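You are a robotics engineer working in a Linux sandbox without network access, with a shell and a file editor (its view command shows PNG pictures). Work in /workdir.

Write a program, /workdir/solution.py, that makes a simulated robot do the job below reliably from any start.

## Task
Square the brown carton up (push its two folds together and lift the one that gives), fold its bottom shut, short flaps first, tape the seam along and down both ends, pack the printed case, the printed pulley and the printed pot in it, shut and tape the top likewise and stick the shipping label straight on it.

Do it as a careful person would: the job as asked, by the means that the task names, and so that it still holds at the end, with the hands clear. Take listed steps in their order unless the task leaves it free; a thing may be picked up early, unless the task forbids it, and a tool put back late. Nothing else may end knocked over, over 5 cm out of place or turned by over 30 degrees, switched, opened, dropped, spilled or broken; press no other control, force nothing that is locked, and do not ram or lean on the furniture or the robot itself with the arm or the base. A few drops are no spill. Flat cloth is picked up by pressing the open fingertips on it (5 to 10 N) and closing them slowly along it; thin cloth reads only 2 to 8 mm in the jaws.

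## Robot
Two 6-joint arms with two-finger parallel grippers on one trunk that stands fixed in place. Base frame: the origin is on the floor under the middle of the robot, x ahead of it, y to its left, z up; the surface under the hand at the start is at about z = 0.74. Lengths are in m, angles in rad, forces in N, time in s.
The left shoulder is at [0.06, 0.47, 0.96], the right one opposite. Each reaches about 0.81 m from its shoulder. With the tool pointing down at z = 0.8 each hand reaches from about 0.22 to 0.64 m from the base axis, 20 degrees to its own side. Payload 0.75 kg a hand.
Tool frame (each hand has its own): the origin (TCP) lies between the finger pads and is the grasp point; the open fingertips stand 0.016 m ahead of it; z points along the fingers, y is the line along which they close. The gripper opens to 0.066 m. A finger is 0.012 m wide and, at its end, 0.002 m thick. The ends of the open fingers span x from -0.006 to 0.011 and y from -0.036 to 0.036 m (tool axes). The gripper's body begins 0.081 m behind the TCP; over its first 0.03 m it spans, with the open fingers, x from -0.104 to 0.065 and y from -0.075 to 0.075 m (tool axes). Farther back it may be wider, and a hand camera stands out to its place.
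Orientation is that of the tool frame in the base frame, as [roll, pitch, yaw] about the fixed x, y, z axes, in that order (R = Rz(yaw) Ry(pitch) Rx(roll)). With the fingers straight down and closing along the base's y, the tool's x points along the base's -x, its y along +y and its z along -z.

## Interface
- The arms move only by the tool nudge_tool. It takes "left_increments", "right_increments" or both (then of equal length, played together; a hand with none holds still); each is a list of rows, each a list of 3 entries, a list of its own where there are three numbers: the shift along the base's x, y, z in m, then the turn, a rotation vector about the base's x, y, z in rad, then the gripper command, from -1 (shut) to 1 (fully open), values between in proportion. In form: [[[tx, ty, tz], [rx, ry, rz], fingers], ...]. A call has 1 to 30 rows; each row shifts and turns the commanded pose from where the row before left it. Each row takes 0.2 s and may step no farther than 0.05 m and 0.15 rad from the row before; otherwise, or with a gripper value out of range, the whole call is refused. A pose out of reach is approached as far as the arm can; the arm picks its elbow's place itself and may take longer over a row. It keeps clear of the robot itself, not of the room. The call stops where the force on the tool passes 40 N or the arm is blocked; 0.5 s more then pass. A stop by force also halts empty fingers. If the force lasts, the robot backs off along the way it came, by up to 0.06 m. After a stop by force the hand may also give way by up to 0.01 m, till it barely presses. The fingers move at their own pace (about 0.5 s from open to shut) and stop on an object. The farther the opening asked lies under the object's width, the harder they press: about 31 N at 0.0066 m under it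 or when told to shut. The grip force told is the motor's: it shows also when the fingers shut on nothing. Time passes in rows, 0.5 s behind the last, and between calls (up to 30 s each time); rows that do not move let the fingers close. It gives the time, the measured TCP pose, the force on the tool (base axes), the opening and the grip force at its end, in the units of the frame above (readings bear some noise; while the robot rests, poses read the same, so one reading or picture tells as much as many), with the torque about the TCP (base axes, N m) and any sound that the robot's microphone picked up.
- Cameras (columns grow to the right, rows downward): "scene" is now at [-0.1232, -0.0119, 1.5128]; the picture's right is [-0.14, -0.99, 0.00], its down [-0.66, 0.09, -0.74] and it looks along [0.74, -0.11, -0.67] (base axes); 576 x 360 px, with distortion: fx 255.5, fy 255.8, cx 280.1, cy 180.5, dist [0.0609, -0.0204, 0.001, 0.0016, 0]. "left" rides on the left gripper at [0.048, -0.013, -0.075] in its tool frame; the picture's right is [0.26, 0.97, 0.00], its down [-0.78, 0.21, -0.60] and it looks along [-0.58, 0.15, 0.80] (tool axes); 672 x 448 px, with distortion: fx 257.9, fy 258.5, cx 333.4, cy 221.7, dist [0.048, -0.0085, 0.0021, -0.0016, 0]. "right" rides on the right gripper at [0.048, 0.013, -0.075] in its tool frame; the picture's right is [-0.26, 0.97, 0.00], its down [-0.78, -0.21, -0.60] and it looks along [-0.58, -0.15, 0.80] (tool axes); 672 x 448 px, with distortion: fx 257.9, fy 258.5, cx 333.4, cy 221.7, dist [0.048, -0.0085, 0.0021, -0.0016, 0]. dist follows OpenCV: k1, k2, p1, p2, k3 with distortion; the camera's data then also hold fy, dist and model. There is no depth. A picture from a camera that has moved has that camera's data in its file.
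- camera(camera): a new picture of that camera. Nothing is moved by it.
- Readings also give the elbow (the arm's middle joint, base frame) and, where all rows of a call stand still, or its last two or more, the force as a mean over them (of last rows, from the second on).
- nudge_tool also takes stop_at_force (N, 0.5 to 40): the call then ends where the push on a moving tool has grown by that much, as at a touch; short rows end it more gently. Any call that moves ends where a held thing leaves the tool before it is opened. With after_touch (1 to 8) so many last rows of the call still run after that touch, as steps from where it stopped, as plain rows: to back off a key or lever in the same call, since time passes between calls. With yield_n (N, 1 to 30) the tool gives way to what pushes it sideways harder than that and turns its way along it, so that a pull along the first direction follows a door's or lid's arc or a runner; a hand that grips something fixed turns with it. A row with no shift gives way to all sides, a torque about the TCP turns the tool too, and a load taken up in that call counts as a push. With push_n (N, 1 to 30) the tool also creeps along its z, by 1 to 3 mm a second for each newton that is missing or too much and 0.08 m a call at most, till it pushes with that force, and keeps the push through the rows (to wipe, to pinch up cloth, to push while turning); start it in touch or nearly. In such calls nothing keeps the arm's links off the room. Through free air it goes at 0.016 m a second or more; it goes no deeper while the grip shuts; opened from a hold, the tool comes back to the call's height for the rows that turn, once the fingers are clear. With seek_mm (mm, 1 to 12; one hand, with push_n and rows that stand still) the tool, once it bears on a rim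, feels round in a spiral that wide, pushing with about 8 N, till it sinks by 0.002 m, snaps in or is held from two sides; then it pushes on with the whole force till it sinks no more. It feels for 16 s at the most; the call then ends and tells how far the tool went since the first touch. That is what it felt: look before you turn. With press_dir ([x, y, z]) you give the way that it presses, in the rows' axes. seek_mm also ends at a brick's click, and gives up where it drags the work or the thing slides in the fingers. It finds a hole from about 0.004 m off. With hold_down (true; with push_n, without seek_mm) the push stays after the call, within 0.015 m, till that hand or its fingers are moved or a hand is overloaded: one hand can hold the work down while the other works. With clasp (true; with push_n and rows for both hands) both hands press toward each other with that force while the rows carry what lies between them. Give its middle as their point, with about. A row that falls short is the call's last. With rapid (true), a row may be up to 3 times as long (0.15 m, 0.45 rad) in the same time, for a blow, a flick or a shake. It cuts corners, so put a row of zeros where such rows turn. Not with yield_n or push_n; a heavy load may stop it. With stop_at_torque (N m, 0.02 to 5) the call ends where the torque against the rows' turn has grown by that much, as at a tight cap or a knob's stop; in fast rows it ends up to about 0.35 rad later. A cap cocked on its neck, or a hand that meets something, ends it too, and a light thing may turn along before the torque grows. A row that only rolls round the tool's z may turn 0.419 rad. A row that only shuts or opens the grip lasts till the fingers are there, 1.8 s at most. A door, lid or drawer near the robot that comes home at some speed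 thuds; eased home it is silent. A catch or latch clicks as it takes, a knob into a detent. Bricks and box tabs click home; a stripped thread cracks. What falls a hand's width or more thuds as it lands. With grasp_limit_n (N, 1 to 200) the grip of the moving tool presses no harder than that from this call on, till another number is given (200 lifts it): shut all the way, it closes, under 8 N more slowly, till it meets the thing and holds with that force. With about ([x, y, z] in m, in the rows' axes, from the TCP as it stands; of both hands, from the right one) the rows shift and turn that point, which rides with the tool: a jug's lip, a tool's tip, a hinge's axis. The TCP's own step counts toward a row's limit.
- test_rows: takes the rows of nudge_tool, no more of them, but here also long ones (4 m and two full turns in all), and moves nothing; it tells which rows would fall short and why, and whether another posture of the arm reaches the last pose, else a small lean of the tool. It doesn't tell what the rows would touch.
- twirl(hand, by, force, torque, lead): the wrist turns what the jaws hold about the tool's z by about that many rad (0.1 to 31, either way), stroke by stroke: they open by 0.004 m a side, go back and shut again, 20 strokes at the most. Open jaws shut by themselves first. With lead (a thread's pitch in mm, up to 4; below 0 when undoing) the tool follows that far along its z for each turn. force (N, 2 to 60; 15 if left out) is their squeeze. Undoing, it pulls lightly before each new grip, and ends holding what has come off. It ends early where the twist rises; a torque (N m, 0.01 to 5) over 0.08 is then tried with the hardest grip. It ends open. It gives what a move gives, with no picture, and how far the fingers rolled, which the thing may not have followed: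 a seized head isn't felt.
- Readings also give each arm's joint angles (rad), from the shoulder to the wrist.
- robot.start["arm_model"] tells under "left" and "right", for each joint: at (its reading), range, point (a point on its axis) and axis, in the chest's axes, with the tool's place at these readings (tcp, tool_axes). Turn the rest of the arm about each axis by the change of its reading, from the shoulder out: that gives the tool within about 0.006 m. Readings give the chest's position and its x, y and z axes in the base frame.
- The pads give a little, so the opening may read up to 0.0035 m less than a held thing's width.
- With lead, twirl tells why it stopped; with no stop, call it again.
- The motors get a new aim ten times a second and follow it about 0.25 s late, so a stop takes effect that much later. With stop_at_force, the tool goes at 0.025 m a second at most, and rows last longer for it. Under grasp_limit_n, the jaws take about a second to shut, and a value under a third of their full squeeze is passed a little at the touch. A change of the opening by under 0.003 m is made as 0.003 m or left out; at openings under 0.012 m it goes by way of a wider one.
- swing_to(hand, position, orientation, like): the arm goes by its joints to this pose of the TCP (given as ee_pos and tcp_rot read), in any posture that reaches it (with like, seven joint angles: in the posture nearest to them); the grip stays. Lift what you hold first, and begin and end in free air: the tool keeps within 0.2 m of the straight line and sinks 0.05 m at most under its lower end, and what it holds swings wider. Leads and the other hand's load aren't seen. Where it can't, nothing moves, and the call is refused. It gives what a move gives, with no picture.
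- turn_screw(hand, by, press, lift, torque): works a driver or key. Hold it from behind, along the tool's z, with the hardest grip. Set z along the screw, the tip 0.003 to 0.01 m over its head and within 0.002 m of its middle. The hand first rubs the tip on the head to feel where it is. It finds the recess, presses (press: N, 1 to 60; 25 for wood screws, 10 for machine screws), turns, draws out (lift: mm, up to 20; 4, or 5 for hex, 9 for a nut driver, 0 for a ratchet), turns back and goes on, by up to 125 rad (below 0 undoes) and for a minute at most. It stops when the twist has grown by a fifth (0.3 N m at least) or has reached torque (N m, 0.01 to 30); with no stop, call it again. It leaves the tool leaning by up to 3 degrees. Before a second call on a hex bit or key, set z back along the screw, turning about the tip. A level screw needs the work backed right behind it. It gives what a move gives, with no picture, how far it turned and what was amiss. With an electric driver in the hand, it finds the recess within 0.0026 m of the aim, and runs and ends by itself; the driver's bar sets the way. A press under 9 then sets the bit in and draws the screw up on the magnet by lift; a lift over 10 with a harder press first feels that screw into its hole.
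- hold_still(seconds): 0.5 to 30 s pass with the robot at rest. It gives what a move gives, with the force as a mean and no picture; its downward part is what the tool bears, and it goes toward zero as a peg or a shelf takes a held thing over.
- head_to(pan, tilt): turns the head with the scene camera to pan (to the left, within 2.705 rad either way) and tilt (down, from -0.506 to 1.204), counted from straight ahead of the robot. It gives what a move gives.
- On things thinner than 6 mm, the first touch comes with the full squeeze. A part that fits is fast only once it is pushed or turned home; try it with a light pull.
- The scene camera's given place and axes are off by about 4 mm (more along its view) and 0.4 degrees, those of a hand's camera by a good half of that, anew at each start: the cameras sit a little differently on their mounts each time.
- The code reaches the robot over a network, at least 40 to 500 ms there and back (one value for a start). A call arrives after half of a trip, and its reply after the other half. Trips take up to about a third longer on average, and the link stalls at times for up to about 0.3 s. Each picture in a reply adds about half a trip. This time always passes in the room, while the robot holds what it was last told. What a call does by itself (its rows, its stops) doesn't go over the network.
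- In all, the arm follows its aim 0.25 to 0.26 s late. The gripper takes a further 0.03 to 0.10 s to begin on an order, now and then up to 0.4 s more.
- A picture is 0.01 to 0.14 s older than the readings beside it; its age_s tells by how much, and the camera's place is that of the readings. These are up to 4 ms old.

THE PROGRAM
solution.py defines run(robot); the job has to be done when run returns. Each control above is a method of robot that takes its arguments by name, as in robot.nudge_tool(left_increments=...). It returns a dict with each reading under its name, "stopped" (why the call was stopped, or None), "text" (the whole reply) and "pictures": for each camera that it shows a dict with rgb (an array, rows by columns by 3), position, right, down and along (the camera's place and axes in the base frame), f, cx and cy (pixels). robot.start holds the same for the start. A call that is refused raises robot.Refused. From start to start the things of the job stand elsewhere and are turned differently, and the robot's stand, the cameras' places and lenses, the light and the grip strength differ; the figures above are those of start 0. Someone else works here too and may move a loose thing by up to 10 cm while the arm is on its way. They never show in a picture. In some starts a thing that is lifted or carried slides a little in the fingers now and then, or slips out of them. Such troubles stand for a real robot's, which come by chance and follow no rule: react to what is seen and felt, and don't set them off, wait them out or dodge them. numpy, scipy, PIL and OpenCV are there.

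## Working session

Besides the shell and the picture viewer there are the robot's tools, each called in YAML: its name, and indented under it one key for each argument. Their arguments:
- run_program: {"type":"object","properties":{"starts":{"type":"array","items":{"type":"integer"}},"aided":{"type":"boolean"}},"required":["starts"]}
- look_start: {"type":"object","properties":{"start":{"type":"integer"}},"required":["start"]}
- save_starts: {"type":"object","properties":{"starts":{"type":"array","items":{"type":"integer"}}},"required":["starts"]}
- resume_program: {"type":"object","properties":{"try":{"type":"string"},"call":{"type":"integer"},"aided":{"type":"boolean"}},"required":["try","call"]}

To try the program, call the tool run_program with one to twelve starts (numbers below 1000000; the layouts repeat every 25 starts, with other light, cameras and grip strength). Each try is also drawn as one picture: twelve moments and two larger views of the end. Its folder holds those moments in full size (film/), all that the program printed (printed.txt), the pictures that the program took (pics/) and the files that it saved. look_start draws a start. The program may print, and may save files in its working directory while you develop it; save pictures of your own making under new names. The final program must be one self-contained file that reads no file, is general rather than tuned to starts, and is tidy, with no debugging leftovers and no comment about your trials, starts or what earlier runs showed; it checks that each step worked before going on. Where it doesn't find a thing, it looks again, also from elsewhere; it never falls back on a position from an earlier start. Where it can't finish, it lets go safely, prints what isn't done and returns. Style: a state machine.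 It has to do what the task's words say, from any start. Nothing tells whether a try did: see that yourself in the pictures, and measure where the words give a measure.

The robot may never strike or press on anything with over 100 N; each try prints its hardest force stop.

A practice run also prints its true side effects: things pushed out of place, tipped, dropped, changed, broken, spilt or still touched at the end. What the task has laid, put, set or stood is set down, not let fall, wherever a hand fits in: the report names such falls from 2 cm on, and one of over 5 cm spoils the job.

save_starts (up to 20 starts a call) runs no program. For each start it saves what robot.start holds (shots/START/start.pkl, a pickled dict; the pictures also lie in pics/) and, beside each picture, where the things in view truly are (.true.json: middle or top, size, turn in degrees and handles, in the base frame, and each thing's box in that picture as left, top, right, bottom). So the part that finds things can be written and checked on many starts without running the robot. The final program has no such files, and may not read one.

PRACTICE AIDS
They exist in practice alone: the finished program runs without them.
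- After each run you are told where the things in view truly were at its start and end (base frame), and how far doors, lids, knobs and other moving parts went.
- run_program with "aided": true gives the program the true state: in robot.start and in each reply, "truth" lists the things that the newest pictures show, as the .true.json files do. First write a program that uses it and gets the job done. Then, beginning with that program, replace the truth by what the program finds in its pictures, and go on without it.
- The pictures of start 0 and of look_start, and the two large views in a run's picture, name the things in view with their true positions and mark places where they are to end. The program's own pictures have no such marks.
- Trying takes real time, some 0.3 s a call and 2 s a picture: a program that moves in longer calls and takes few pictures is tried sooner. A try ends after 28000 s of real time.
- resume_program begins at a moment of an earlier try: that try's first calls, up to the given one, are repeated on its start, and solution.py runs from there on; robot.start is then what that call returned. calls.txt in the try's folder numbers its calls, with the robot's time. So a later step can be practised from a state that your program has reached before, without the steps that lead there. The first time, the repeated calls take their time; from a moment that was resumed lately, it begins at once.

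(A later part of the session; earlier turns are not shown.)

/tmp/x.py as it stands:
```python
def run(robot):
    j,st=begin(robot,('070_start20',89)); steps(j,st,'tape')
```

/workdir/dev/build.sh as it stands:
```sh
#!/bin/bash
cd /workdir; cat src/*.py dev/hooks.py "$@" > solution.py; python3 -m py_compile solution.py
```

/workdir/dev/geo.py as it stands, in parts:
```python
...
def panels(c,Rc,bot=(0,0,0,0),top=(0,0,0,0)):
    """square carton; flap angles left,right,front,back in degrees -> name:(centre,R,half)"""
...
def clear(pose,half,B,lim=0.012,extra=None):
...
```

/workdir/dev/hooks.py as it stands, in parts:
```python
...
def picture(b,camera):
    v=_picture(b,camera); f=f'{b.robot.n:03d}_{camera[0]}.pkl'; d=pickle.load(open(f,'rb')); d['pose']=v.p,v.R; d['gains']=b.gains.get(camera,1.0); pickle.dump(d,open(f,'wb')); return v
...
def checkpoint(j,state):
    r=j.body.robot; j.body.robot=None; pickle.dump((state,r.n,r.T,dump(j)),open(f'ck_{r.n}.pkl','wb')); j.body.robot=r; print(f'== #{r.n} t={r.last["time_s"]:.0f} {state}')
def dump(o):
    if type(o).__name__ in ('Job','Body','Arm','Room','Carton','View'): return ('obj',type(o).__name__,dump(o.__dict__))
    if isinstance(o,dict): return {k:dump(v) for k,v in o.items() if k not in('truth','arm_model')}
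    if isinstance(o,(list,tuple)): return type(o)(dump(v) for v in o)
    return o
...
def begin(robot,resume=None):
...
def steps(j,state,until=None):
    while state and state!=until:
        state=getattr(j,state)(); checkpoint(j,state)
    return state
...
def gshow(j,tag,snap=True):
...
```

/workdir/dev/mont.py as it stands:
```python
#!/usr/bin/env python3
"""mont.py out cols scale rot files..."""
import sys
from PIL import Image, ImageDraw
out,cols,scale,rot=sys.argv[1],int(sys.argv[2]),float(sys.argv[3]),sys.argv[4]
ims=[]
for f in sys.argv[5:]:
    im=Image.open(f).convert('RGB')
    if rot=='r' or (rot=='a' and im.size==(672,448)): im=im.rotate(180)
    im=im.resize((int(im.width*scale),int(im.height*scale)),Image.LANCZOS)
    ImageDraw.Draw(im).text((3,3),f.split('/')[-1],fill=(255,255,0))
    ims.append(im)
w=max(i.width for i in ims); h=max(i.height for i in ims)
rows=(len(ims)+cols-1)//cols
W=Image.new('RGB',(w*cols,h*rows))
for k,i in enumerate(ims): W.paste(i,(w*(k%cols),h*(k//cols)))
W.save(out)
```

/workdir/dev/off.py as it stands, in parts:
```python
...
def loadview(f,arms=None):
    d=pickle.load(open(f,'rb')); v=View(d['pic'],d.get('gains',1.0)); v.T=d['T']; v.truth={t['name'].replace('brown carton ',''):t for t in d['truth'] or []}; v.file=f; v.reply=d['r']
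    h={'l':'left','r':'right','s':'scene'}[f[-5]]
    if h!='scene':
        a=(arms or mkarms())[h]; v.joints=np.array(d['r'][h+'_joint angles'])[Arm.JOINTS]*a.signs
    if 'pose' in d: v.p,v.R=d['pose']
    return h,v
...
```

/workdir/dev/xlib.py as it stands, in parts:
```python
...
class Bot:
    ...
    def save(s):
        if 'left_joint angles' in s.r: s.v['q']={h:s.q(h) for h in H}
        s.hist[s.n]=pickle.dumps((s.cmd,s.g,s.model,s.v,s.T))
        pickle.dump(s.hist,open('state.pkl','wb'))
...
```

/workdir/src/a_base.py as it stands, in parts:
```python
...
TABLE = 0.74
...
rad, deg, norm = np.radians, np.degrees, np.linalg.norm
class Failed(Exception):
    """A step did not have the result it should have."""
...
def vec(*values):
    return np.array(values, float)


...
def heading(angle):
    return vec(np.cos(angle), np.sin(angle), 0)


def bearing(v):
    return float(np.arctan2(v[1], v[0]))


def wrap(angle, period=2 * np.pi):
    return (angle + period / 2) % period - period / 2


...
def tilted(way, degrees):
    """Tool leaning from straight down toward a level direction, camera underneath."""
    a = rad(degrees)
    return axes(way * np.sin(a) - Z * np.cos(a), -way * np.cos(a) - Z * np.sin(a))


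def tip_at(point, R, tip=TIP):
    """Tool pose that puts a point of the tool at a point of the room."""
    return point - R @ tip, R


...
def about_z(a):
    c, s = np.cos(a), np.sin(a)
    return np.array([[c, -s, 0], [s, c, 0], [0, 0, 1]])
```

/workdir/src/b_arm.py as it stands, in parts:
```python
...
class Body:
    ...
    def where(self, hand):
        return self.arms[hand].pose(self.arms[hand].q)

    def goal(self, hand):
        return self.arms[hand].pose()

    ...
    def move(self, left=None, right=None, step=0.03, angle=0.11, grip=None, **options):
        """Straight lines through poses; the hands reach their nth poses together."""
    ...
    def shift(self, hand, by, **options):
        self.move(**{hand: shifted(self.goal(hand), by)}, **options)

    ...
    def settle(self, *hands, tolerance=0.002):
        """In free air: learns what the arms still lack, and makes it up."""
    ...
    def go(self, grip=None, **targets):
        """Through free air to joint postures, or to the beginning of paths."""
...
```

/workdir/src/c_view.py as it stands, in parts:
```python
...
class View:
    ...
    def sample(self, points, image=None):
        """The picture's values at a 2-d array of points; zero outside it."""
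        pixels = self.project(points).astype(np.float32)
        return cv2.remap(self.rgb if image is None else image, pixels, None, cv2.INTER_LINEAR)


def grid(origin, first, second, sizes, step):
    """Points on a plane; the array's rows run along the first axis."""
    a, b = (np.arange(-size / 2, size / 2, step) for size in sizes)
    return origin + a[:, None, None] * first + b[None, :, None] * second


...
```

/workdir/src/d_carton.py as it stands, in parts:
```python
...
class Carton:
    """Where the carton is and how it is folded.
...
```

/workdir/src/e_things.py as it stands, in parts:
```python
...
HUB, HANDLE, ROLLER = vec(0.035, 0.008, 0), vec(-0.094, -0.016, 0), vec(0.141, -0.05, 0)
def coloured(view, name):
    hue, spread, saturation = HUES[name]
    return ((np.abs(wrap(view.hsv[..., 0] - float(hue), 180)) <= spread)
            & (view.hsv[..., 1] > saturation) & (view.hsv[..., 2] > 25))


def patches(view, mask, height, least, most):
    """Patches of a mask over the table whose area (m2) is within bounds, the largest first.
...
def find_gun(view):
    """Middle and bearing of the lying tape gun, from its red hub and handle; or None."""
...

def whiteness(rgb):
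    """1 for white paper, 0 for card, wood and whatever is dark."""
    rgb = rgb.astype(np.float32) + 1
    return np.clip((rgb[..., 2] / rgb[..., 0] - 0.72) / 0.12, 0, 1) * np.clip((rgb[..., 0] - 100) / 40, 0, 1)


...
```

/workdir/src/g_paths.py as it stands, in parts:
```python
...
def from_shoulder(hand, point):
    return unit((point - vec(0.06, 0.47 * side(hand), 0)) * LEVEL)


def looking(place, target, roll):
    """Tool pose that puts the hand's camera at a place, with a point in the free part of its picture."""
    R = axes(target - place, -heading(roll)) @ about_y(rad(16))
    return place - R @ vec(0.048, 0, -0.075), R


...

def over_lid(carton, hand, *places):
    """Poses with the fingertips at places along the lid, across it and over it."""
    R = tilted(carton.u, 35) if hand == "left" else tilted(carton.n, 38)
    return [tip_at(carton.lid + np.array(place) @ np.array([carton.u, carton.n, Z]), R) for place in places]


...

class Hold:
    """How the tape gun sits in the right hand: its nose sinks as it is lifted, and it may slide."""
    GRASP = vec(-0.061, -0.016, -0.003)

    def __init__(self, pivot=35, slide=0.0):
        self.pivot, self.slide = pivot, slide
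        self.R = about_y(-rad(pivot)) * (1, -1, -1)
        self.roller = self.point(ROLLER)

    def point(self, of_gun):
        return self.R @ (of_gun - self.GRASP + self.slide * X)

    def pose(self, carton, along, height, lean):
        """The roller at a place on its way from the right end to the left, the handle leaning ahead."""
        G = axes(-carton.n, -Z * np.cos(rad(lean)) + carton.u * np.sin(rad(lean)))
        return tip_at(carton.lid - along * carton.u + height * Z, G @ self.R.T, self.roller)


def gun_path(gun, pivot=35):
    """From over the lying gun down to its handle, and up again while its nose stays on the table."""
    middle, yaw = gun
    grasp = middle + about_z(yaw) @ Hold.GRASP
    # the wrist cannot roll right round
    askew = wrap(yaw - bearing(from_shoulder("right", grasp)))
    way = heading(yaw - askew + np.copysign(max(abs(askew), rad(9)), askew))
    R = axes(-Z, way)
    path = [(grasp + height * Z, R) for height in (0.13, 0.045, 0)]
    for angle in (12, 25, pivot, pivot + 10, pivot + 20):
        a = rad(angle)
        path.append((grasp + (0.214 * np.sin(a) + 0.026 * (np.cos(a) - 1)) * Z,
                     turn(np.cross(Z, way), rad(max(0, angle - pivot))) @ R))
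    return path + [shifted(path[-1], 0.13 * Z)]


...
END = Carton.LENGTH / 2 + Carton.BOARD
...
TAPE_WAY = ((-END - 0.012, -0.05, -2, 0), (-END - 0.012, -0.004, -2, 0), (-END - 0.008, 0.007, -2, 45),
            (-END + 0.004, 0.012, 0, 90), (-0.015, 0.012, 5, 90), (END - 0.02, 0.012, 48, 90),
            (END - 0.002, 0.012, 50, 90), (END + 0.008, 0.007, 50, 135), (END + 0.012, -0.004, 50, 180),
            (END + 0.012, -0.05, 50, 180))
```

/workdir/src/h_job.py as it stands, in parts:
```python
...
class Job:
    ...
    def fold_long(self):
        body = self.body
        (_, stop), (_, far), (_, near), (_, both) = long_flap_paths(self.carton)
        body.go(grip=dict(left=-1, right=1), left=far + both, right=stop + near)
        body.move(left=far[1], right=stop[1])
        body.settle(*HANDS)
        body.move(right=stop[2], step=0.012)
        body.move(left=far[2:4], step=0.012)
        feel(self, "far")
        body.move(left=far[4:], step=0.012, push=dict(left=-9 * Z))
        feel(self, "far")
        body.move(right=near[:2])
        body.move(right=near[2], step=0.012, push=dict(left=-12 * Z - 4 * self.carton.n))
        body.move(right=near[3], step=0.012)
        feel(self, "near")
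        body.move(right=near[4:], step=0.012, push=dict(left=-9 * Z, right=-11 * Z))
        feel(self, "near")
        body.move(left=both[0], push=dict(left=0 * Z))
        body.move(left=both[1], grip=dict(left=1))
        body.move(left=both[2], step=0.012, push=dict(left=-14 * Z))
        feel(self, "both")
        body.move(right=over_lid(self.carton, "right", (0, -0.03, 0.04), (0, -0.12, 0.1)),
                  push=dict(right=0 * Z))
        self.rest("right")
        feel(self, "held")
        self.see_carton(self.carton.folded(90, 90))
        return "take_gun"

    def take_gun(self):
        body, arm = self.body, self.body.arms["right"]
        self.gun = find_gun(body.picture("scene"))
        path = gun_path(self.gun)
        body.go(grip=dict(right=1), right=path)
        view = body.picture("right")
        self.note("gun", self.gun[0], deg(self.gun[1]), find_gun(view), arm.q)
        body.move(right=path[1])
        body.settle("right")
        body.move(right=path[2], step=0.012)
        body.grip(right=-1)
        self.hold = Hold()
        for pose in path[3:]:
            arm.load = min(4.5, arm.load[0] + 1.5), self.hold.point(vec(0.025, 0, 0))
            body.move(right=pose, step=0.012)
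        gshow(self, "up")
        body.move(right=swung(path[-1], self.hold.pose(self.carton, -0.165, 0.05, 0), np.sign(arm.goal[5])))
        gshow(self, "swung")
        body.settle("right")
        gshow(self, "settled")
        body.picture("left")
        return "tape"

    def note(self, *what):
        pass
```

```bash
cd /workdir; sed -i "s/('Job','Body','Arm','Room','Carton','View')/('Job','Body','Arm','Room','Carton','View','Hold')/" dev/hooks.py; cat > /tmp/t4.py <<'E'
exec(open('/workdir/dev/off.py').read()); A=vec
exec(open('/workdir/dev/geo.py').read())
c=Carton((0.395,-0.075),rad(-40),-1)
for az,lean,uu in ((0,35,-0.04),(0,45,-0.055),(-18,35,-0.04),(-18,42,-0.05),(-18,42,-0.06)):
    R=tilted(heading(c.yaw+rad(az)),lean); P=tip_at(c.lid+uu*c.u+0.024*c.n,R)
    print(az,lean,uu,[ (a,clear(P,0,{k:v for k,v in panels(c.centre,c.R,(92,92,a,90)).items() if k=='FBF'},0.025)) for a in (10,20,30,45,60,75)])
E
OMP_NUM_THREADS=1 python3 /tmp/t4.py; python3 dev/mont.py /tmp/m.png 2 1 2 runs/071_start20/109_r.png runs/071_start20/129_l.png
```

```text
0 35 -0.04 [(10, 'rail|FBF:11'), (20, 'rail|FBF:4'), (30, 'rail|FBF:7'), (45, 'f-|FBF:24 rail|FBF:17 cam|FBF:24'), (60, 'f-|FBF:15 cam|FBF:19'), (75, 'f-|FBF:15 t-|FBF:18')]
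0 45 -0.055 [(10, 'rail|FBF:15'), (20, 'rail|FBF:12'), (30, 'rail|FBF:16'), (45, 'rail|FBF:24'), (60, 'f-|FBF:15'), (75, 'f-|FBF:11 t-|FBF:18')]
-18 35 -0.04 [(10, ''), (20, 'rail|FBF:24'), (30, 'rail|FBF:21'), (45, ''), (60, ''), (75, 'f-|FBF:23 t-|FBF:21')]
-18 42 -0.05 [(10, ''), (20, ''), (30, ''), (45, ''), (60, ''), (75, 'f-|FBF:24 t-|FBF:22')]
-18 42 -0.06 [(10, ''), (20, ''), (30, ''), (45, ''), (60, ''), (75, 'f-|FBF:24 t-|FBF:22')]
```

View /tmp/m.png

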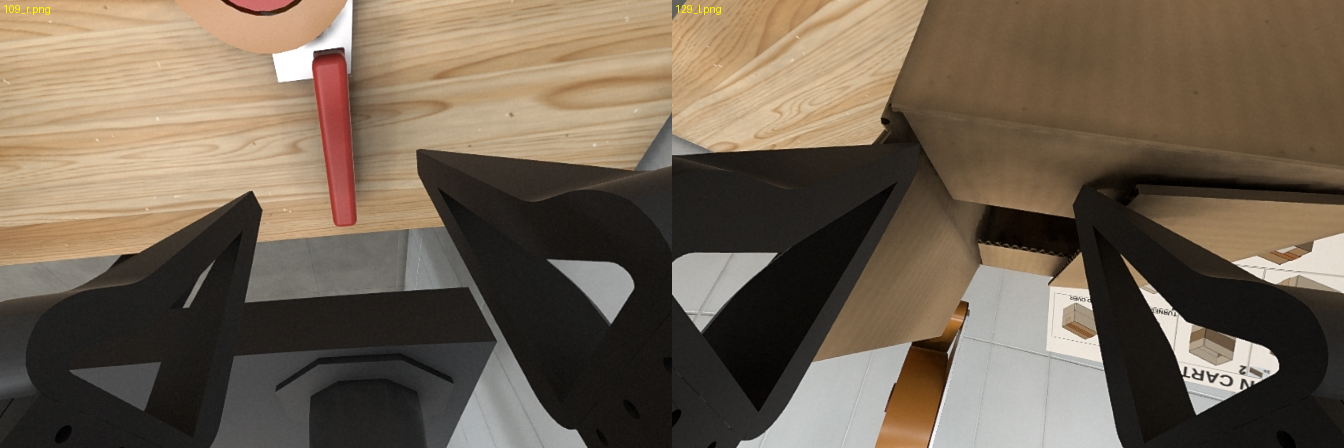

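```bash
cd /workdir; python3 - <<'E'
p='src/g_paths.py'; s=open(p).read()
i=s.index('def over_lid'); k=s.index('class Hold')
s=s[:i]+'''def over_lid(carton, way, lean, *places):
    """Poses with the fingertips at places along the lid, across it and over it.

    The tool leans toward a direction that is counted from the carton's length.
    """
    R = tilted(heading(carton.yaw + rad(way)), lean)
    return [tip_at(carton.lid + np.array(place) @ np.array([carton.u, carton.n, Z]), R) for place in places]


def long_flap_paths(carton):
    """The right hand backs the carton up while the left folds the far flap; then the right folds the near
    one, and the left takes over both with open fingers."""
    return [("right", over_lid(carton, 90, 38, (-0.02, -0.12, 0.11), (-0.02, -0.12, 0.026), (-0.02, -0.083, 0.026))),
            ("left", over_lid(carton, -18, 40, (-0.04, 0.125, 0.12), (-0.04, 0.125, 0.056), (-0.04, 0.048, 0.054),
                              (-0.04, 0.02, 0.042), (-0.04, 0.012, 0.026), (-0.04, 0.024, 0))),
            ("right", over_lid(carton, 90, 38, (-0.02, -0.115, 0.026), (0, -0.115, 0.06), (0, -0.058, 0.058),
                               (0, -0.032, 0.044), (0, -0.023, 0.026), (0, -0.03, 0),
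                               (0, -0.03, 0.04), (0, -0.12, 0.1))),
            ("left", over_lid(carton, -18, 40, (-0.04, 0.038, 0.076))
             + over_lid(carton, 0, 35, (-0.08, 0.004, 0.076), (-0.08, 0.002, 0)))]


'''+s[k:]
open(p,'w').write(s)
p='src/h_job.py'; s=open(p).read()
s=s.replace('body.move(right=near[4:], step','body.move(right=near[4:6], step')
s=s.replace('''        body.move(right=over_lid(self.carton, "right", (0, -0.03, 0.04), (0, -0.12, 0.1)),
                  push=dict(right=0 * Z))''','''        body.move(right=near[6:], push=dict(right=0 * Z))''')
s=s.replace('''        view = body.picture("right")
        self.note("gun", self.gun[0], deg(self.gun[1]), find_gun(view), arm.q)
''','''        body.shift("right", 0.14 * heading(self.gun[1]))
        body.picture("right")
        body.move(right=path[0])
        self.note("gun", self.gun[0], deg(self.gun[1]))
        self.gun = find_handle(body.picture("right"), self.gun[1])
        self.note("gun", self.gun[0], deg(self.gun[1]), body.robot.T["red tape gun"]["centre"], body.robot.T["red tape gun"]["yaw"])
        path = gun_path(self.gun)
''')
open(p,'w').write(s)
p='src/e_things.py'; s=open(p).read()
s=s.replace('''def whiteness(rgb):''','''def find_handle(view, yaw):
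    """As find_gun, from a near view of the handle alone and its rough bearing."""
    for points in patches(view, coloured(view, "gun"), TABLE + 0.038, 0.0015, 0.005):
        way = np.linalg.eigh(np.cov(points.T))[1][:, -1]
        way *= np.sign(way @ heading(yaw))
        low, high = np.percentile(points @ way, (1, 99))
        if 0.1 < high - low < 0.135:
            middle = points.mean(0) + ((low + high) / 2 - points.mean(0) @ way) * way
            return vec(*(middle - about_z(bearing(way)) @ HANDLE)[:2], TABLE + 0.029), bearing(way)
    return None


def whiteness(rgb):''')
open(p,'w').write(s)
E
dev/build.sh /tmp/x.py
```

```text
(no output)
```

resume_program:
  try: "runs/070_start20"
  call: 89
  aided: true

```text
start 20: the program crashed; ended at 195 s after 24 calls; force stops 0; side effects: carton back bottom is still touched; carton front bottom is still touched; picture: runs/072_start20/film.png
truly, at the start (base frame, m): brown carton middle [0.434, -0.011, 0.742], turned -108.0 degrees; printed case middle [0.376, 0.247, 0.763], turned -36.0 degrees; brown carton inside top [0.392, 0.003, 0.818], turned -108.0 degrees; printed pulley middle [0.439, 0.317, 0.764], turned -42.0 degrees; printed pot middle [0.502, 0.388, 0.769], turned -42.0 degrees; shipping label middle [0.613, -0.273, 0.815], turned -68.0 degrees; red tape gun middle [0.444, -0.451, 0.769], turned 0.0 degrees; parts board middle [0.439, 0.317, 0.744], turned -42.0 degrees; brown carton left bottom flap middle [0.364, 0.049, 0.748], turned to 0.0 degrees (shut 90.0, open 0.0); brown carton front bottom flap middle [0.35, 0.016, 0.742], turned to 0.0 degrees (shut 90.0, open 0.0); brown carton left wall middle [0.445, 0.022, 0.748], turned to 2.0 degrees (shut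 90.0, open 0.0); brown carton left top flap middle [0.526, -0.004, 0.748], turned to 0.0 degrees (shut 90.0, open 0.0); brown carton front top flap middle [0.519, -0.038, 0.742], turned to 0.0 degrees (shut 90.0, open 0.0); brown carton back bottom flap middle [0.304, -0.126, 0.751], turned to 0.0 degrees (shut 90.0, open 0.0)
truly, at the end (base frame, m): brown carton middle [0.339, -0.126, 0.866], turned -41.0 degrees; printed case middle [0.376, 0.247, 0.763], turned -36.0 degrees; brown carton inside top [0.39, -0.068, 0.911], turned -41.0 degrees; printed pulley middle [0.439, 0.317, 0.764], turned -42.0 degrees; printed pot middle [0.502, 0.388, 0.769], turned -42.0 degrees; shipping label middle [0.613, -0.273, 0.815], turned -68.0 degrees; brown carton left wall middle [0.308, 0.004, 0.866], turned to 87.8 degrees (shut 90.0, open 0.0); brown carton front bottom flap middle [0.364, -0.097, 0.917], turned to 90.5 degrees (shut 90.0, open 0.0); brown carton back bottom flap middle [0.419, -0.043, 0.917], turned to 90.4 degrees (shut 90.0, open 0.0); red tape gun middle [0.444, -0.451, 0.769], turned 0.0 degrees; brown carton left top flap middle [0.308, 0.004, 0.781], turned to -0.0 degrees (shut 90.0, open 0.0); brown carton front top flap middle [0.34, -0.125, 0.778], turned to 2.3 degrees (shut 90.0, open 0.0); label feeder middle [0.637, -0.263, 0.777], turned -68.0 degrees; parts board middle [0.439, 0.317, 0.744], turned -42.0 degrees
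truly, parts that move: brown carton left bottom flap turns from 90 (shut) to 0 (open) degrees: 0 at the start, 0 to 97.4 on the way, 95.7 at the end; brown carton front bottom flap turns from 90 (shut) to 0 (open) degrees: 0 at the start, -1.5 to 90.6 on the way, 90.5 at the end; brown carton left wall turns from 90 (shut) to 0 (open) degrees: 2 at the start, 2 to 88.4 on the way, 87.8 at the end; brown carton left top flap turns from 90 (shut) to 0 (open) degrees: 0 at the start, 0 to 0 on the way, -0 at the end; brown carton front top flap turns from 90 (shut) to 0 (open) degrees: 0 at the start, -0.1 to 2.9 on the way, 2.3 at the end; brown carton back bottom flap turns from 90 (shut) to 0 (open) degrees: 0 at the start, -1.4 to 90.5 on the way, 90.4 at the end; brown carton right bottom flap turns from 90 (shut) to 0 (open) degrees: 93.2 at the start, 93.1 to 95.8 on the way, 93.1 at the end; brown carton back wall turns from 90 (shut) to 0 (open) degrees: 91.6 at the start, 91.6 to 92.6 on the way, 92.1 at the end
#96 far l:lag[14  8  4] F[-2 14  2] r:lag[-1 -1 -2] F[-8 -8  1]  T:[392 -76 866] y-41 s87 u_z-0.00 v_z-1.00 B95/93/8/40
#97 far l:lag[-4 -2  1] F[-1 -4 18] r:lag[-1 -1 -2] F[-4 -5  0]  T:[393 -68 866] y-41 s88 u_z-0.00 v_z-1.00 B94/93/2/90
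#100 near l:lag[-5 -1  0] F[ 4 -1 22] r:lag[-2 -2  0] F[ -9 -12   2]  T:[393 -68 866] y-41 s88 u_z-0.00 v_z-1.00 B94/96/43/90
#101 near l:lag[-4 -1 -1] F[-6  2 12] r:lag[ 0 -1  1] F[ 6  7 20]  T:[393 -67 866] y-42 s88 u_z-0.00 v_z-1.00 B94/96/90/90
#104 both l:lag[-3  5  0] F[-3  2 27] r:lag[ 0 -2  0] F[ 4  1 21]  T:[393 -68 866] y-41 s88 u_z-0.00 v_z-1.00 B97/93/91/90
#106 held l:lag[-6  3  0] F[-4  0 25] r:lag[ 0  2 -3] F[-6 -1 -7]  T:[391 -70 866] y-42 s88 u_z-0.00 v_z-1.00 B96/93/90/90
#107 see C[395 -76]y-43s88 0.441  T:[391 -71 867] y-42 s88 u_z-0.00 v_z-1.00 B?/93/90/90
== #107 t=184 take_gun
#112 gun [ 447 -455  769] 1.79  T:[392 -70 866] y-41 s88 u_z0.00 v_z-1.00 B?/?/90/90
#113 gun [ 451 -458  769] -0.739 [0.444, -0.451, 0.769] 0  T:[391 -70 866] y-41 s88 u_z-0.00 v_z-1.00 B?/?/90/90
Traceback (most recent call last):
  File "solution.py", line 1449, in run
    j,st=begin(robot,('070_start20',89)); steps(j,st,'tape')
                                          ~~~~~^^^^^^^^^^^^^
  File "solution.py", line 1421, in steps
    state=getattr(j,state)(); checkpoint(j,state)
  File "solution.py", line 1312, in take_gun
    body.move(right=path[1])
    ~~~~~~~~~^^^^^^^^^^^^^^^
  File "solution.py", line 289, in move
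    raise Failed("the %s arm cannot follow its path" % h)
<run_path>.Failed: the right arm cannot follow its path
```

```bash
cd /workdir; ls runs/072_start20/*.png; cat > /tmp/t3.py <<'E'
exec(open('/workdir/dev/off.py').read())
from PIL import Image
h,v=loadview('/workdir/runs/072_start20/111_r.pkl'); g=v.T['red tape gun']; c=vec(*g['centre']); d=heading(rad(g['yaw']))
P=grid(vec(c[0],c[1],0.744)+0.06*d,-np.cross(Z,d),d,(0.2,0.26),0.0004); im=v.sample(P).copy()
for x in np.arange(-0.06,0.19,0.02): 
    k=int((x-0.06+0.13)/0.0004); im[::4,k]=255
for y in np.arange(-0.08,0.09,0.02): 
    k=int((0.1-y)/0.0004); im[k,::4]=255
print(v.p-c)
Image.fromarray(np.hstack([im,np.pad(v.rgb,((0,len(im)-448),(0,0),(0,0)))])).save('/tmp/m.png')
E
OMP_NUM_THREADS=1 python3 /tmp/t3.py
```

```text
runs/072_start20/107_s.png
runs/072_start20/108_s.png
runs/072_start20/111_r.png
runs/072_start20/113_r.png
runs/072_start20/film.png
[ 0.13 -0.02  0.2 ]
```

View /tmp/m.png

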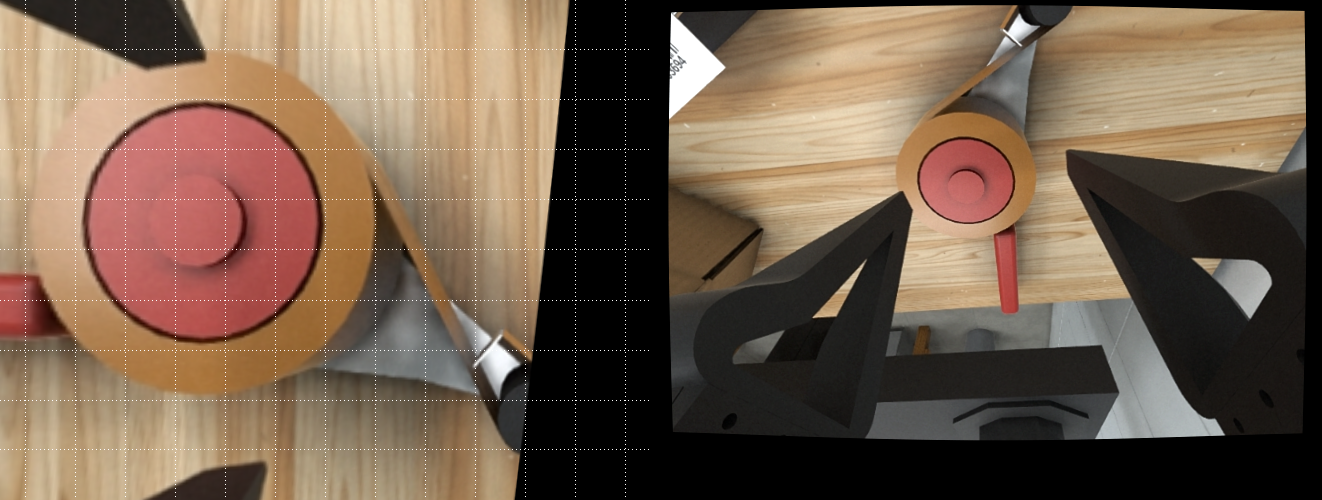

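```bash
cd /workdir; python3 - <<'E'
p='src/g_paths.py'; s=open(p).read()
s=s.replace('''def gun_path(gun, pivot=35):
    """From over the lying gun down to its handle, and up again while its nose stays on the table."""''','''def gun_path(gun, roll=0, pivot=35):
    """From over the lying gun down to its handle, and up again while its nose stays on the table.

    The wrist is near one end of its roll; `roll` tells which, if that is settled.
    """''')
s=s.replace('''    # the wrist cannot roll right round
    askew = wrap(yaw - bearing(from_shoulder("right", grasp)))
    way = heading(yaw - askew + np.copysign(max(abs(askew), rad(9)), askew))
''','''    askew = wrap(yaw - bearing(from_shoulder("right", grasp)))
    roll = np.copysign(1, roll or askew)
    way = heading(yaw - askew + roll * max(roll * askew, rad(11)))
''')
s=s.replace("(END - 0.02, 0.012, 48, 90)","(END - 0.02, 0.012, 42, 90)").replace(", 50, 90)",", 44, 90)").replace(", 50, 135)",", 44, 135)").replace(", 50, 180)",", 44, 180)")
open(p,'w').write(s)
p='src/h_job.py'; s=open(p).read()
s=s.replace('''        body.shift("right", 0.14 * heading(self.gun[1]))
        body.picture("right")
        body.move(right=path[0])
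''','')
s=s.replace('''        path = gun_path(self.gun)
        body.move(right=path[1])''','''        path = gun_path(self.gun, arm.goal[5])
        body.move(right=path[1])''')
s=s.replace('''    def note(self, *what):''','''    def tape(self):
        body, arm, carton, hold = self.body, self.body.arms["right"], self.carton, self.hold
        arm.point = hold.roller

        def roll(*stages, force=7.0):
            for along, height, lean, way in stages:
                body.move(right=hold.pose(carton, along, height, lean), step=0.008, angle=0.05,
                          push=dict(right=-force * (np.cos(rad(way)) * carton.u + np.sin(rad(way)) * Z)))
                gshow(self, "roll")

        body.move(right=hold.pose(carton, -0.15, -0.05, -2), step=0.02)
        body.settle("right")
        gshow(self, "low")
        roll(TAPE_WAY[0], force=0)
        roll(*TAPE_WAY[:5])
        checkpoint(self, "mid")
        off = over_lid(carton, 0, 35, (-0.08, 0.002, 0.03), (-0.11, 0.05, 0.07), (-0.09, 0.12, 0.07))
        beside = over_lid(carton, -50, 50, (-0.01, 0.09, 0.04), (-0.01, 0.055, 0.025), (-0.01, 0.055, 0))
        body.move(left=off[0], push=dict(left=0 * Z))
        body.move(left=off[1:] + beside[:2], grip=dict(left=-1))
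        body.move(left=beside[2], step=0.012, push=dict(left=-14 * Z))
        gshow(self, "beside")
        roll((0.04, 0.012, 24, 90), *TAPE_WAY[5:])
        roll(TAPE_WAY[-1], force=0)
        body.move(right=[hold.pose(carton, 0.15, -0.05, 44), hold.pose(carton, 0.15, 0.09, 30)], step=0.015)
        gshow(self, "off")
        return "put_gun"

    def note(self, *what):''')
open(p,'w').write(s)
E
cat > /tmp/x.py <<'E'
def run(robot):
    j,st=begin(robot,('072_start20',107)); steps(j,st,'tape')
E
dev/build.sh /tmp/x.py; sed -n '107p' runs/072_start20/calls.txt
```

```text
107 183.9 s camera
```

resume_program:
  try: "runs/072_start20"
  call: 107
  aided: true

```text
start 20: the program ran to its end; ended at 220 s after 21 calls; force stops 0; side effects: carton back bottom is still touched; carton front bottom is still touched; pc gun is still touched; pc gun does not stay where it was left; picture: runs/073_start20/film.png
truly, at the start (base frame, m): brown carton middle [0.434, -0.011, 0.742], turned -108.0 degrees; printed case middle [0.376, 0.247, 0.763], turned -36.0 degrees; brown carton inside top [0.392, 0.003, 0.818], turned -108.0 degrees; printed pulley middle [0.439, 0.317, 0.764], turned -42.0 degrees; printed pot middle [0.502, 0.388, 0.769], turned -42.0 degrees; shipping label middle [0.613, -0.273, 0.815], turned -68.0 degrees; red tape gun middle [0.444, -0.451, 0.769], turned 0.0 degrees; parts board middle [0.439, 0.317, 0.744], turned -42.0 degrees; brown carton left bottom flap middle [0.364, 0.049, 0.748], turned to 0.0 degrees (shut 90.0, open 0.0); brown carton front bottom flap middle [0.35, 0.016, 0.742], turned to 0.0 degrees (shut 90.0, open 0.0); brown carton left wall middle [0.445, 0.022, 0.748], turned to 2.0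 degrees (shut 90.0, open 0.0); brown carton left top flap middle [0.526, -0.004, 0.748], turned to 0.0 degrees (shut 90.0, open 0.0); brown carton front top flap middle [0.519, -0.038, 0.742], turned to 0.0 degrees (shut 90.0, open 0.0); brown carton back bottom flap middle [0.304, -0.126, 0.751], turned to 0.0 degrees (shut 90.0, open 0.0)
truly, at the end (base frame, m): brown carton middle [0.339, -0.126, 0.866], turned -41.0 degrees; printed case middle [0.376, 0.247, 0.763], turned -36.0 degrees; brown carton inside top [0.39, -0.068, 0.911], turned -41.0 degrees; printed pulley middle [0.439, 0.317, 0.764], turned -42.0 degrees; shipping label middle [0.613, -0.273, 0.815], turned -68.0 degrees; brown carton left bottom flap middle [0.336, -0.022, 0.909], turned to 95.7 degrees (shut 90.0, open 0.0); brown carton left wall middle [0.309, 0.004, 0.866], turned to 87.8 degrees (shut 90.0, open 0.0); red tape gun middle [0.55, -0.218, 1.107], turned 56.0 degrees; brown carton front bottom flap middle [0.365, -0.097, 0.917], turned to 90.5 degrees (shut 90.0, open 0.0); brown carton back bottom flap middle [0.42, -0.043, 0.917], turned to 90.4 degrees (shut 90.0, open 0.0); brown carton back wall middle [0.445, -0.014, 0.866], turned to 92.2 degrees (shut 90.0, open 0.0); brown carton left top flap middle [0.309, 0.004, 0.781], turned to -0.0 degrees (shut 90.0, open 0.0); brown carton right bottom flap middle [0.448, -0.118, 0.911], turned to 93.1 degrees (shut 90.0, open 0.0); brown carton front top flap middle [0.34, -0.125, 0.778], turned to 1.9 degrees (shut 90.0, open 0.0); brown carton right wall middle [0.476, -0.144, 0.866], turned to 87.8 degrees (shut 90.0, open 0.0); parts board middle [0.439, 0.317, 0.744], turned -42.0 degrees
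truly, parts that move: brown carton left bottom flap turns from 90 (shut) to 0 (open) degrees: 0 at the start, 0 to 97.4 on the way, 95.7 at the end; brown carton front bottom flap turns from 90 (shut) to 0 (open) degrees: 0 at the start, -1.5 to 90.6 on the way, 90.5 at the end; brown carton left wall turns from 90 (shut) to 0 (open) degrees: 2 at the start, 2 to 88.4 on the way, 87.8 at the end; brown carton left top flap turns from 90 (shut) to 0 (open) degrees: 0 at the start, 0 to 0 on the way, -0 at the end; brown carton front top flap turns from 90 (shut) to 0 (open) degrees: 0 at the start, -0.1 to 2.9 on the way, 1.9 at the end; brown carton back bottom flap turns from 90 (shut) to 0 (open) degrees: 0 at the start, -1.4 to 90.5 on the way, 90.4 at the end; brown carton right bottom flap turns from 90 (shut) to 0 (open) degrees: 93.2 at the start, 93.1 to 95.8 on the way, 93.1 at the end; brown carton back wall turns from 90 (shut) to 0 (open) degrees: 91.6 at the start, 91.6 to 92.6 on the way, 92.2 at the end
#109 gun [ 448 -455  769] 1.71  T:[392 -71 867] y-42 s88 u_z-0.00 v_z-1.00 B?/93/90/90
#110 gun [ 451 -458  769] -0.781 [0.444, -0.451, 0.769] 0  T:[391 -70 866] y-41 s88 u_z-0.00 v_z-1.00 B?/?/90/90
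#122 up goal[-363 -222  -24] read[-362 -225  -25] true[-355 -233  -32] lean20 side31 yaw31 piv38 grip[-63 -20  -9] C[7 2]y1 F[  2   0 -10]
#125 swung goal[-165    0   50] read[-163    1   59] true[-167    1   53] lean1 side-4 yaw3 piv38 grip[-66 -10  -7] C[6 2]y1 F[-12  -3 -11]
#127 settled goal[-165    0   50] read[-166    1   51] true[-168    4   46] lean0 side-4 yaw1 piv39 grip[-66 -10  -8] C[6 2]y1 F[-2  0 -2]
== #128 t=219 tape
```

```bash
cd /workdir; cat > /tmp/x.py <<'E'
def run(robot):
    j,st=begin(robot,('073_start20',128)); st=steps(j,st,'put_gun')
    b=j.body; c=j.carton
    b.move(left=over_lid(c,-50,50,(-0.01,0.09,0.08),(-0.02,0.2,0.15)),push=dict(left=0*Z),grip=dict(left=1)); b.picture('scene')
    b.move(right=j.hold.pose(c,-0.1,0.15,0)); b.picture('scene')
    b.go(left=looking(c.lid-0.22*c.u+0.1*Z+0.05*c.n,c.lid-0.08*c.u,c.yaw)); b.picture('left')
E
dev/build.sh /tmp/x.py; python3 dev/mont.py /tmp/m.png 2 1 2 runs/073_start20/128_l.png runs/073_start20/127_s.png
```

```text
(no output)
```

View /tmp/m.png

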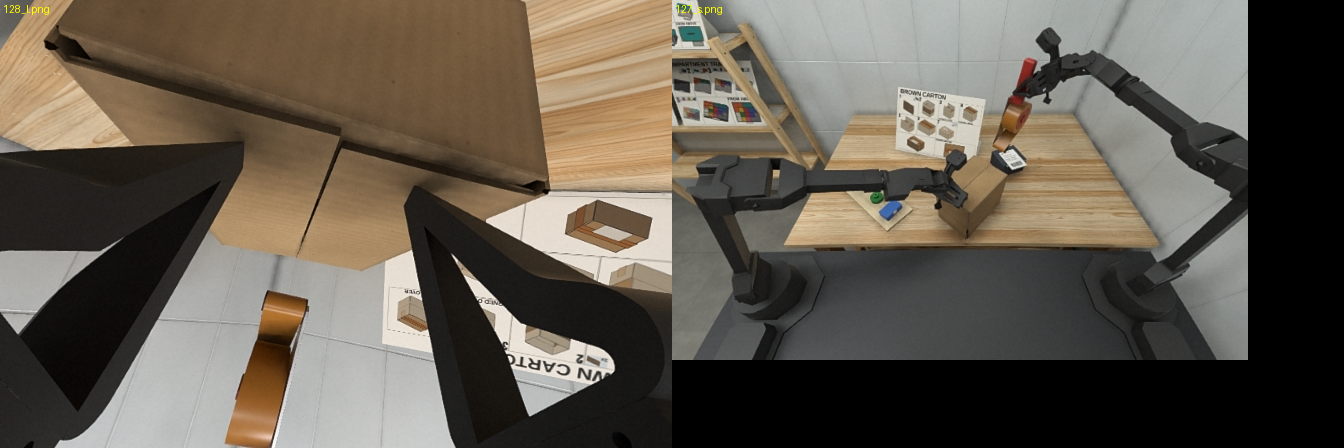

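resume_program:
  try: "runs/073_start20"
  call: 128
  aided: true

```text
start 20: the program ran to its end; ended at 276 s after 42 calls; force stops 0; side effects: carton back bottom is still touched; pc gun is still touched; picture: runs/074_start20/film.png
truly, at the start (base frame, m): brown carton middle [0.434, -0.011, 0.742], turned -108.0 degrees; printed case middle [0.376, 0.247, 0.763], turned -36.0 degrees; brown carton inside top [0.392, 0.003, 0.818], turned -108.0 degrees; printed pulley middle [0.439, 0.317, 0.764], turned -42.0 degrees; printed pot middle [0.502, 0.388, 0.769], turned -42.0 degrees; shipping label middle [0.613, -0.273, 0.815], turned -68.0 degrees; red tape gun middle [0.444, -0.451, 0.769], turned 0.0 degrees; parts board middle [0.439, 0.317, 0.744], turned -42.0 degrees; brown carton left bottom flap middle [0.364, 0.049, 0.748], turned to 0.0 degrees (shut 90.0, open 0.0); brown carton front bottom flap middle [0.35, 0.016, 0.742], turned to 0.0 degrees (shut 90.0, open 0.0); brown carton left wall middle [0.445, 0.022, 0.748], turned to 2.0 degrees (shut 90.0, open 0.0); brown carton left top flap middle [0.526, -0.004, 0.748], turned to 0.0 degrees (shut 90.0, open 0.0); brown carton front top flap middle [0.519, -0.038, 0.742], turned to 0.0 degrees (shut 90.0, open 0.0); brown carton back bottom flap middle [0.304, -0.126, 0.751], turned to 0.0 degrees (shut 90.0, open 0.0)
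truly, at the end (base frame, m): brown carton middle [0.253, 0.002, 0.867], turned -48.0 degrees; printed case middle [0.376, 0.247, 0.763], turned -36.0 degrees; brown carton inside top [0.31, 0.053, 0.912], turned -48.0 degrees; printed pulley middle [0.439, 0.317, 0.764], turned -42.0 degrees; printed pot middle [0.502, 0.388, 0.769], turned -42.0 degrees; shipping label middle [0.613, -0.273, 0.815], turned -68.0 degrees; brown carton back bottom flap middle [0.343, 0.083, 0.94], turned to 55.2 degrees (shut 90.0, open 0.0); brown carton front bottom flap middle [0.27, 0.018, 0.947], turned to 39.2 degrees (shut 90.0, open 0.0); brown carton right bottom flap middle [0.359, -0.002, 0.913], turned to 93.1 degrees (shut 90.0, open 0.0); red tape gun middle [0.501, -0.177, 1.198], turned 50.0 degrees; brown carton left bottom flap middle [0.261, 0.108, 0.91], turned to 94.3 degrees (shut 90.0, open 0.0); brown carton back wall middle [0.368, 0.104, 0.868], turned to 90.3 degrees (shut 90.0, open 0.0); brown carton right wall middle [0.385, -0.03, 0.868], turned to 89.7 degrees (shut 90.0, open 0.0); brown carton left wall middle [0.236, 0.136, 0.866], turned to 89.7 degrees (shut 90.0, open 0.0); brown carton back top flap middle [0.369, 0.104, 0.779], turned to -0.5 degrees (shut 90.0, open 0.0); brown carton front top flap middle [0.254, 0.002, 0.778], turned to 0.5 degrees (shut 90.0, open 0.0)
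truly, parts that move: brown carton left bottom flap turns from 90 (shut) to 0 (open) degrees: 0 at the start, 0 to 95.7 on the way, 94.3 at the end; brown carton front bottom flap turns from 90 (shut) to 0 (open) degrees: 0 at the start, 0 to 90.5 on the way, 39.2 at the end; brown carton left wall turns from 90 (shut) to 0 (open) degrees: 2 at the start, 2 to 89.7 on the way, 89.7 at the end; brown carton left top flap turns from 90 (shut) to 0 (open) degrees: 0 at the start, 0 to 0 on the way, -0 at the end; brown carton front top flap turns from 90 (shut) to 0 (open) degrees: 0 at the start, 0 to 2.8 on the way, 0.5 at the end; brown carton back bottom flap turns from 90 (shut) to 0 (open) degrees: 0 at the start, 0 to 90.5 on the way, 55.2 at the end; brown carton back wall turns from 90 (shut) to 0 (open) degrees: 92.1 at the start, 90.3 to 92.6 on the way, 90.3 at the end; brown carton right bottom flap turns from 90 (shut) to 0 (open) degrees: 93.1 at the start, 93.1 to 96.7 on the way, 93.1 at the end
#132 low goal[-150    0  -50] read[-150    0  -50] true[-148    8  -54] lean-2 side-4 yaw-4 piv39 grip[-65 -10  -7] C[6 2]y1 F[  0   1 -10]
#134 roll goal[-125    0  -50] read[-128    0  -54] true[-130    0  -58] lean-1 side-3 yaw2 piv38 grip[-64  -8  -7] C[6 2]y1 F[14  5 -4]
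#136 roll goal[-125    0  -50] read[-109    0  -52] true[-128    3  -61] lean1 side-3 yaw1 piv39 grip[-65  -9  -7] C[6 2]y1 F[11  1 -6]
  #137>> heard: rip
#138 roll goal[-125    0   -4] read[-108    0   -7] true[-128    5  -17] lean2 side-3 yaw-1 piv39 grip[-65  -9  -7] C[6 2]y1 F[  5  -3 -11] rip
#140 roll goal[-121    0    7] read[-107   -5   -4] true[-127    1  -14] lean2 side-2 yaw-3 piv39 grip[-66  -9  -7] C[6 2]y1 F[  3  -1 -10]
#142 roll goal[-109    0   12] read[-121  -10   -7] true[-128   -4  -14] lean4 side-2 yaw1 piv40 grip[-66  -9  -8] C[6 2]y1 F[13  6 -1]
#144 roll goal[-15   0  12] read[-53  -9   4] true[-118  -27   10] lean28 side8 yaw12 piv33 grip[-65 -11  -9] C[6 2]y1 F[ 6 -4 -4]
== #144 t=237 mid
#148 beside goal[-15   0  12] read[-20  -8   4] true[-167  -14   -9] lean7 side1 yaw12 piv36 grip[-73 -10 -12] C[142  26]y-10 F[ 3  3 -2]
#150 roll goal[40  0 12] read[23 -7  2] true[-129  -19   -7] lean27 side2 yaw11 piv36 grip[-70 -11 -14] C[143  26]y-10 F[ -1 -15  -8]
#152 roll goal[93  0 12] read[88 -3  6] true[-75 -21   5] lean45 side-0 yaw10 piv37 grip[-69 -13 -15] C[143  26]y-10 F[  2 -13  -5]
#154 roll goal[111   0  12] read[105  -3   7] true[-57 -18   8] lean47 side-2 yaw11 piv38 grip[-68 -14 -15] C[143  26]y-10 F[  3 -15  -2]
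#156 roll goal[121   0   7] read[100  -3  11] true[-58 -19   8] lean48 side-2 yaw10 piv38 grip[-68 -13 -16] C[143  26]y-10 F[  0 -14  -4]
#158 roll goal[126   0  -4] read[89  3 16] true[-64 -13  10] lean49 side-2 yaw11 piv38 grip[-69 -13 -15] C[143  26]y-10 F[0 1 0]
#160 roll goal[126   0 -50] read[75  9 -3] true[-95  -1  12] lean61 side-2 yaw12 piv38 grip[-69 -14 -15] C[143  26]y-10 F[-1  2 10]
#162 roll goal[126   0 -50] read[92 13 -9] true[-84  -9  11] lean61 side3 yaw15 piv36 grip[-68 -13 -15] C[143  26]y-10 F[ 3 -2  8]
  #163>> heard: snap
#164 off goal[150   0  90] read[142   3  86] true[ -5 -13  75] lean29 side-4 yaw15 piv42 grip[-70 -13 -18] C[143  24]y-10 F[  0  -6 -12] snap
== #164 t=265 put_gun
```

```bash
cd /workdir; python3 - <<'E'
p='src/h_job.py'; s=open(p).read()
i=s.index('    def tape(self):'); k=s.index('    def note(self, *what):')
s=s[:i]+'''    def roll(self, along, height, lean, ahead=0.0, down=0.0):
        """Sends the roller to a place, pressing ahead and down; gives the place that the arm reads."""
        body, carton = self.body, self.carton
        body.arms["right"].point = self.hold.roller
        body.move(right=self.hold.pose(carton, along, height, lean), step=0.008, angle=0.05,
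                  push=dict(right=-ahead * carton.u - down * Z))
        gshow(self, "roll", False)
        p, R = body.where("right")
        place = p + R @ self.hold.roller - carton.lid
        return -place @ carton.u, place[2]

    def tape(self):
        body, carton = self.body, self.carton
        wall = END + 0.012
        body.move(right=self.hold.pose(carton, -0.15, -0.045, -2), step=0.02)
        body.settle("right")
        self.roll(-wall, -0.045, -2, 7)
        held = self.roll(-wall, -0.006, -2, 7)[0]
        for height in np.arange(-0.002, 0.04, 0.004):
            along, top = self.roll(-wall, height, -2, 7)
            if along > held + 0.005:
                break
        else:
            raise Failed("the roller does not come over the edge")
        self.roll(-wall + 0.025, top, 0, 2, 7)
        self.roll(-0.06, top, 2, 2, 7)
        self.roll(-0.015, top, 5, 2, 7)
        self.roll(-0.015, top, 5, 0, 7)
        self.top = top
        return "tape2"

    def tape2(self):
        body, carton, top = self.body, self.carton, self.top
        off = over_lid(carton, 0, 35, (-0.08, 0.002, 0.03), (-0.11, 0.05, 0.07), (-0.09, 0.12, 0.07))
        beside = over_lid(carton, -50, 50, (-0.01, 0.09, 0.04), (-0.01, 0.055, 0.025), (-0.01, 0.055, 0))
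        body.move(left=off[0], push=dict(left=0 * Z))
        body.move(left=off[1:] + beside[:2], grip=dict(left=-1))
        body.move(left=beside[2], step=0.012, push=dict(left=-14 * Z))
        gshow(self, "beside")
        self.roll(0.04, top, 24, 2, 7)
        level = self.roll(END - 0.015, top, 44, 2, 7)[1]
        for along in np.arange(END - 0.01, END + 0.045, 0.004):
            reached, height = self.roll(along, top, 44, 2, 7)
            if height < level - 0.004:
                break
        else:
            raise Failed("the roller does not go over the far edge")
        self.roll(END + 0.012, top - 0.012, 44, -5, 4)
        self.roll(END + 0.012, top - 0.03, 44, -7, 2)
        self.roll(END + 0.012, top - 0.06, 44, -7, 2)
        self.roll(END + 0.02, top - 0.06, 44)
        body.move(right=[self.hold.pose(carton, 0.15, -0.05, 44), self.hold.pose(carton, 0.15, 0.09, 30)], step=0.015)
        gshow(self, "off")
        return "put_gun"

'''+s[k:]
open(p,'w').write(s)
E
cat > /tmp/x.py <<'E'
def run(robot):
    j,st=begin(robot,('073_start20',128)); j.body.picture('scene'); st=steps(j,st,'put_gun')
    b=j.body; c=j.carton
    b.move(left=over_lid(c,-50,50,(-0.01,0.09,0.08),(-0.02,0.2,0.15)),push=dict(left=0*Z),grip=dict(left=1))
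    b.move(right=j.hold.pose(c,-0.1,0.15,0)); b.picture('scene')
    b.go(left=looking(c.lid-0.22*c.u+0.1*Z+0.05*c.n,c.lid-0.08*c.u,c.yaw)); b.picture('left')
E
dev/build.sh /tmp/x.py
```

```text
(no output)
```

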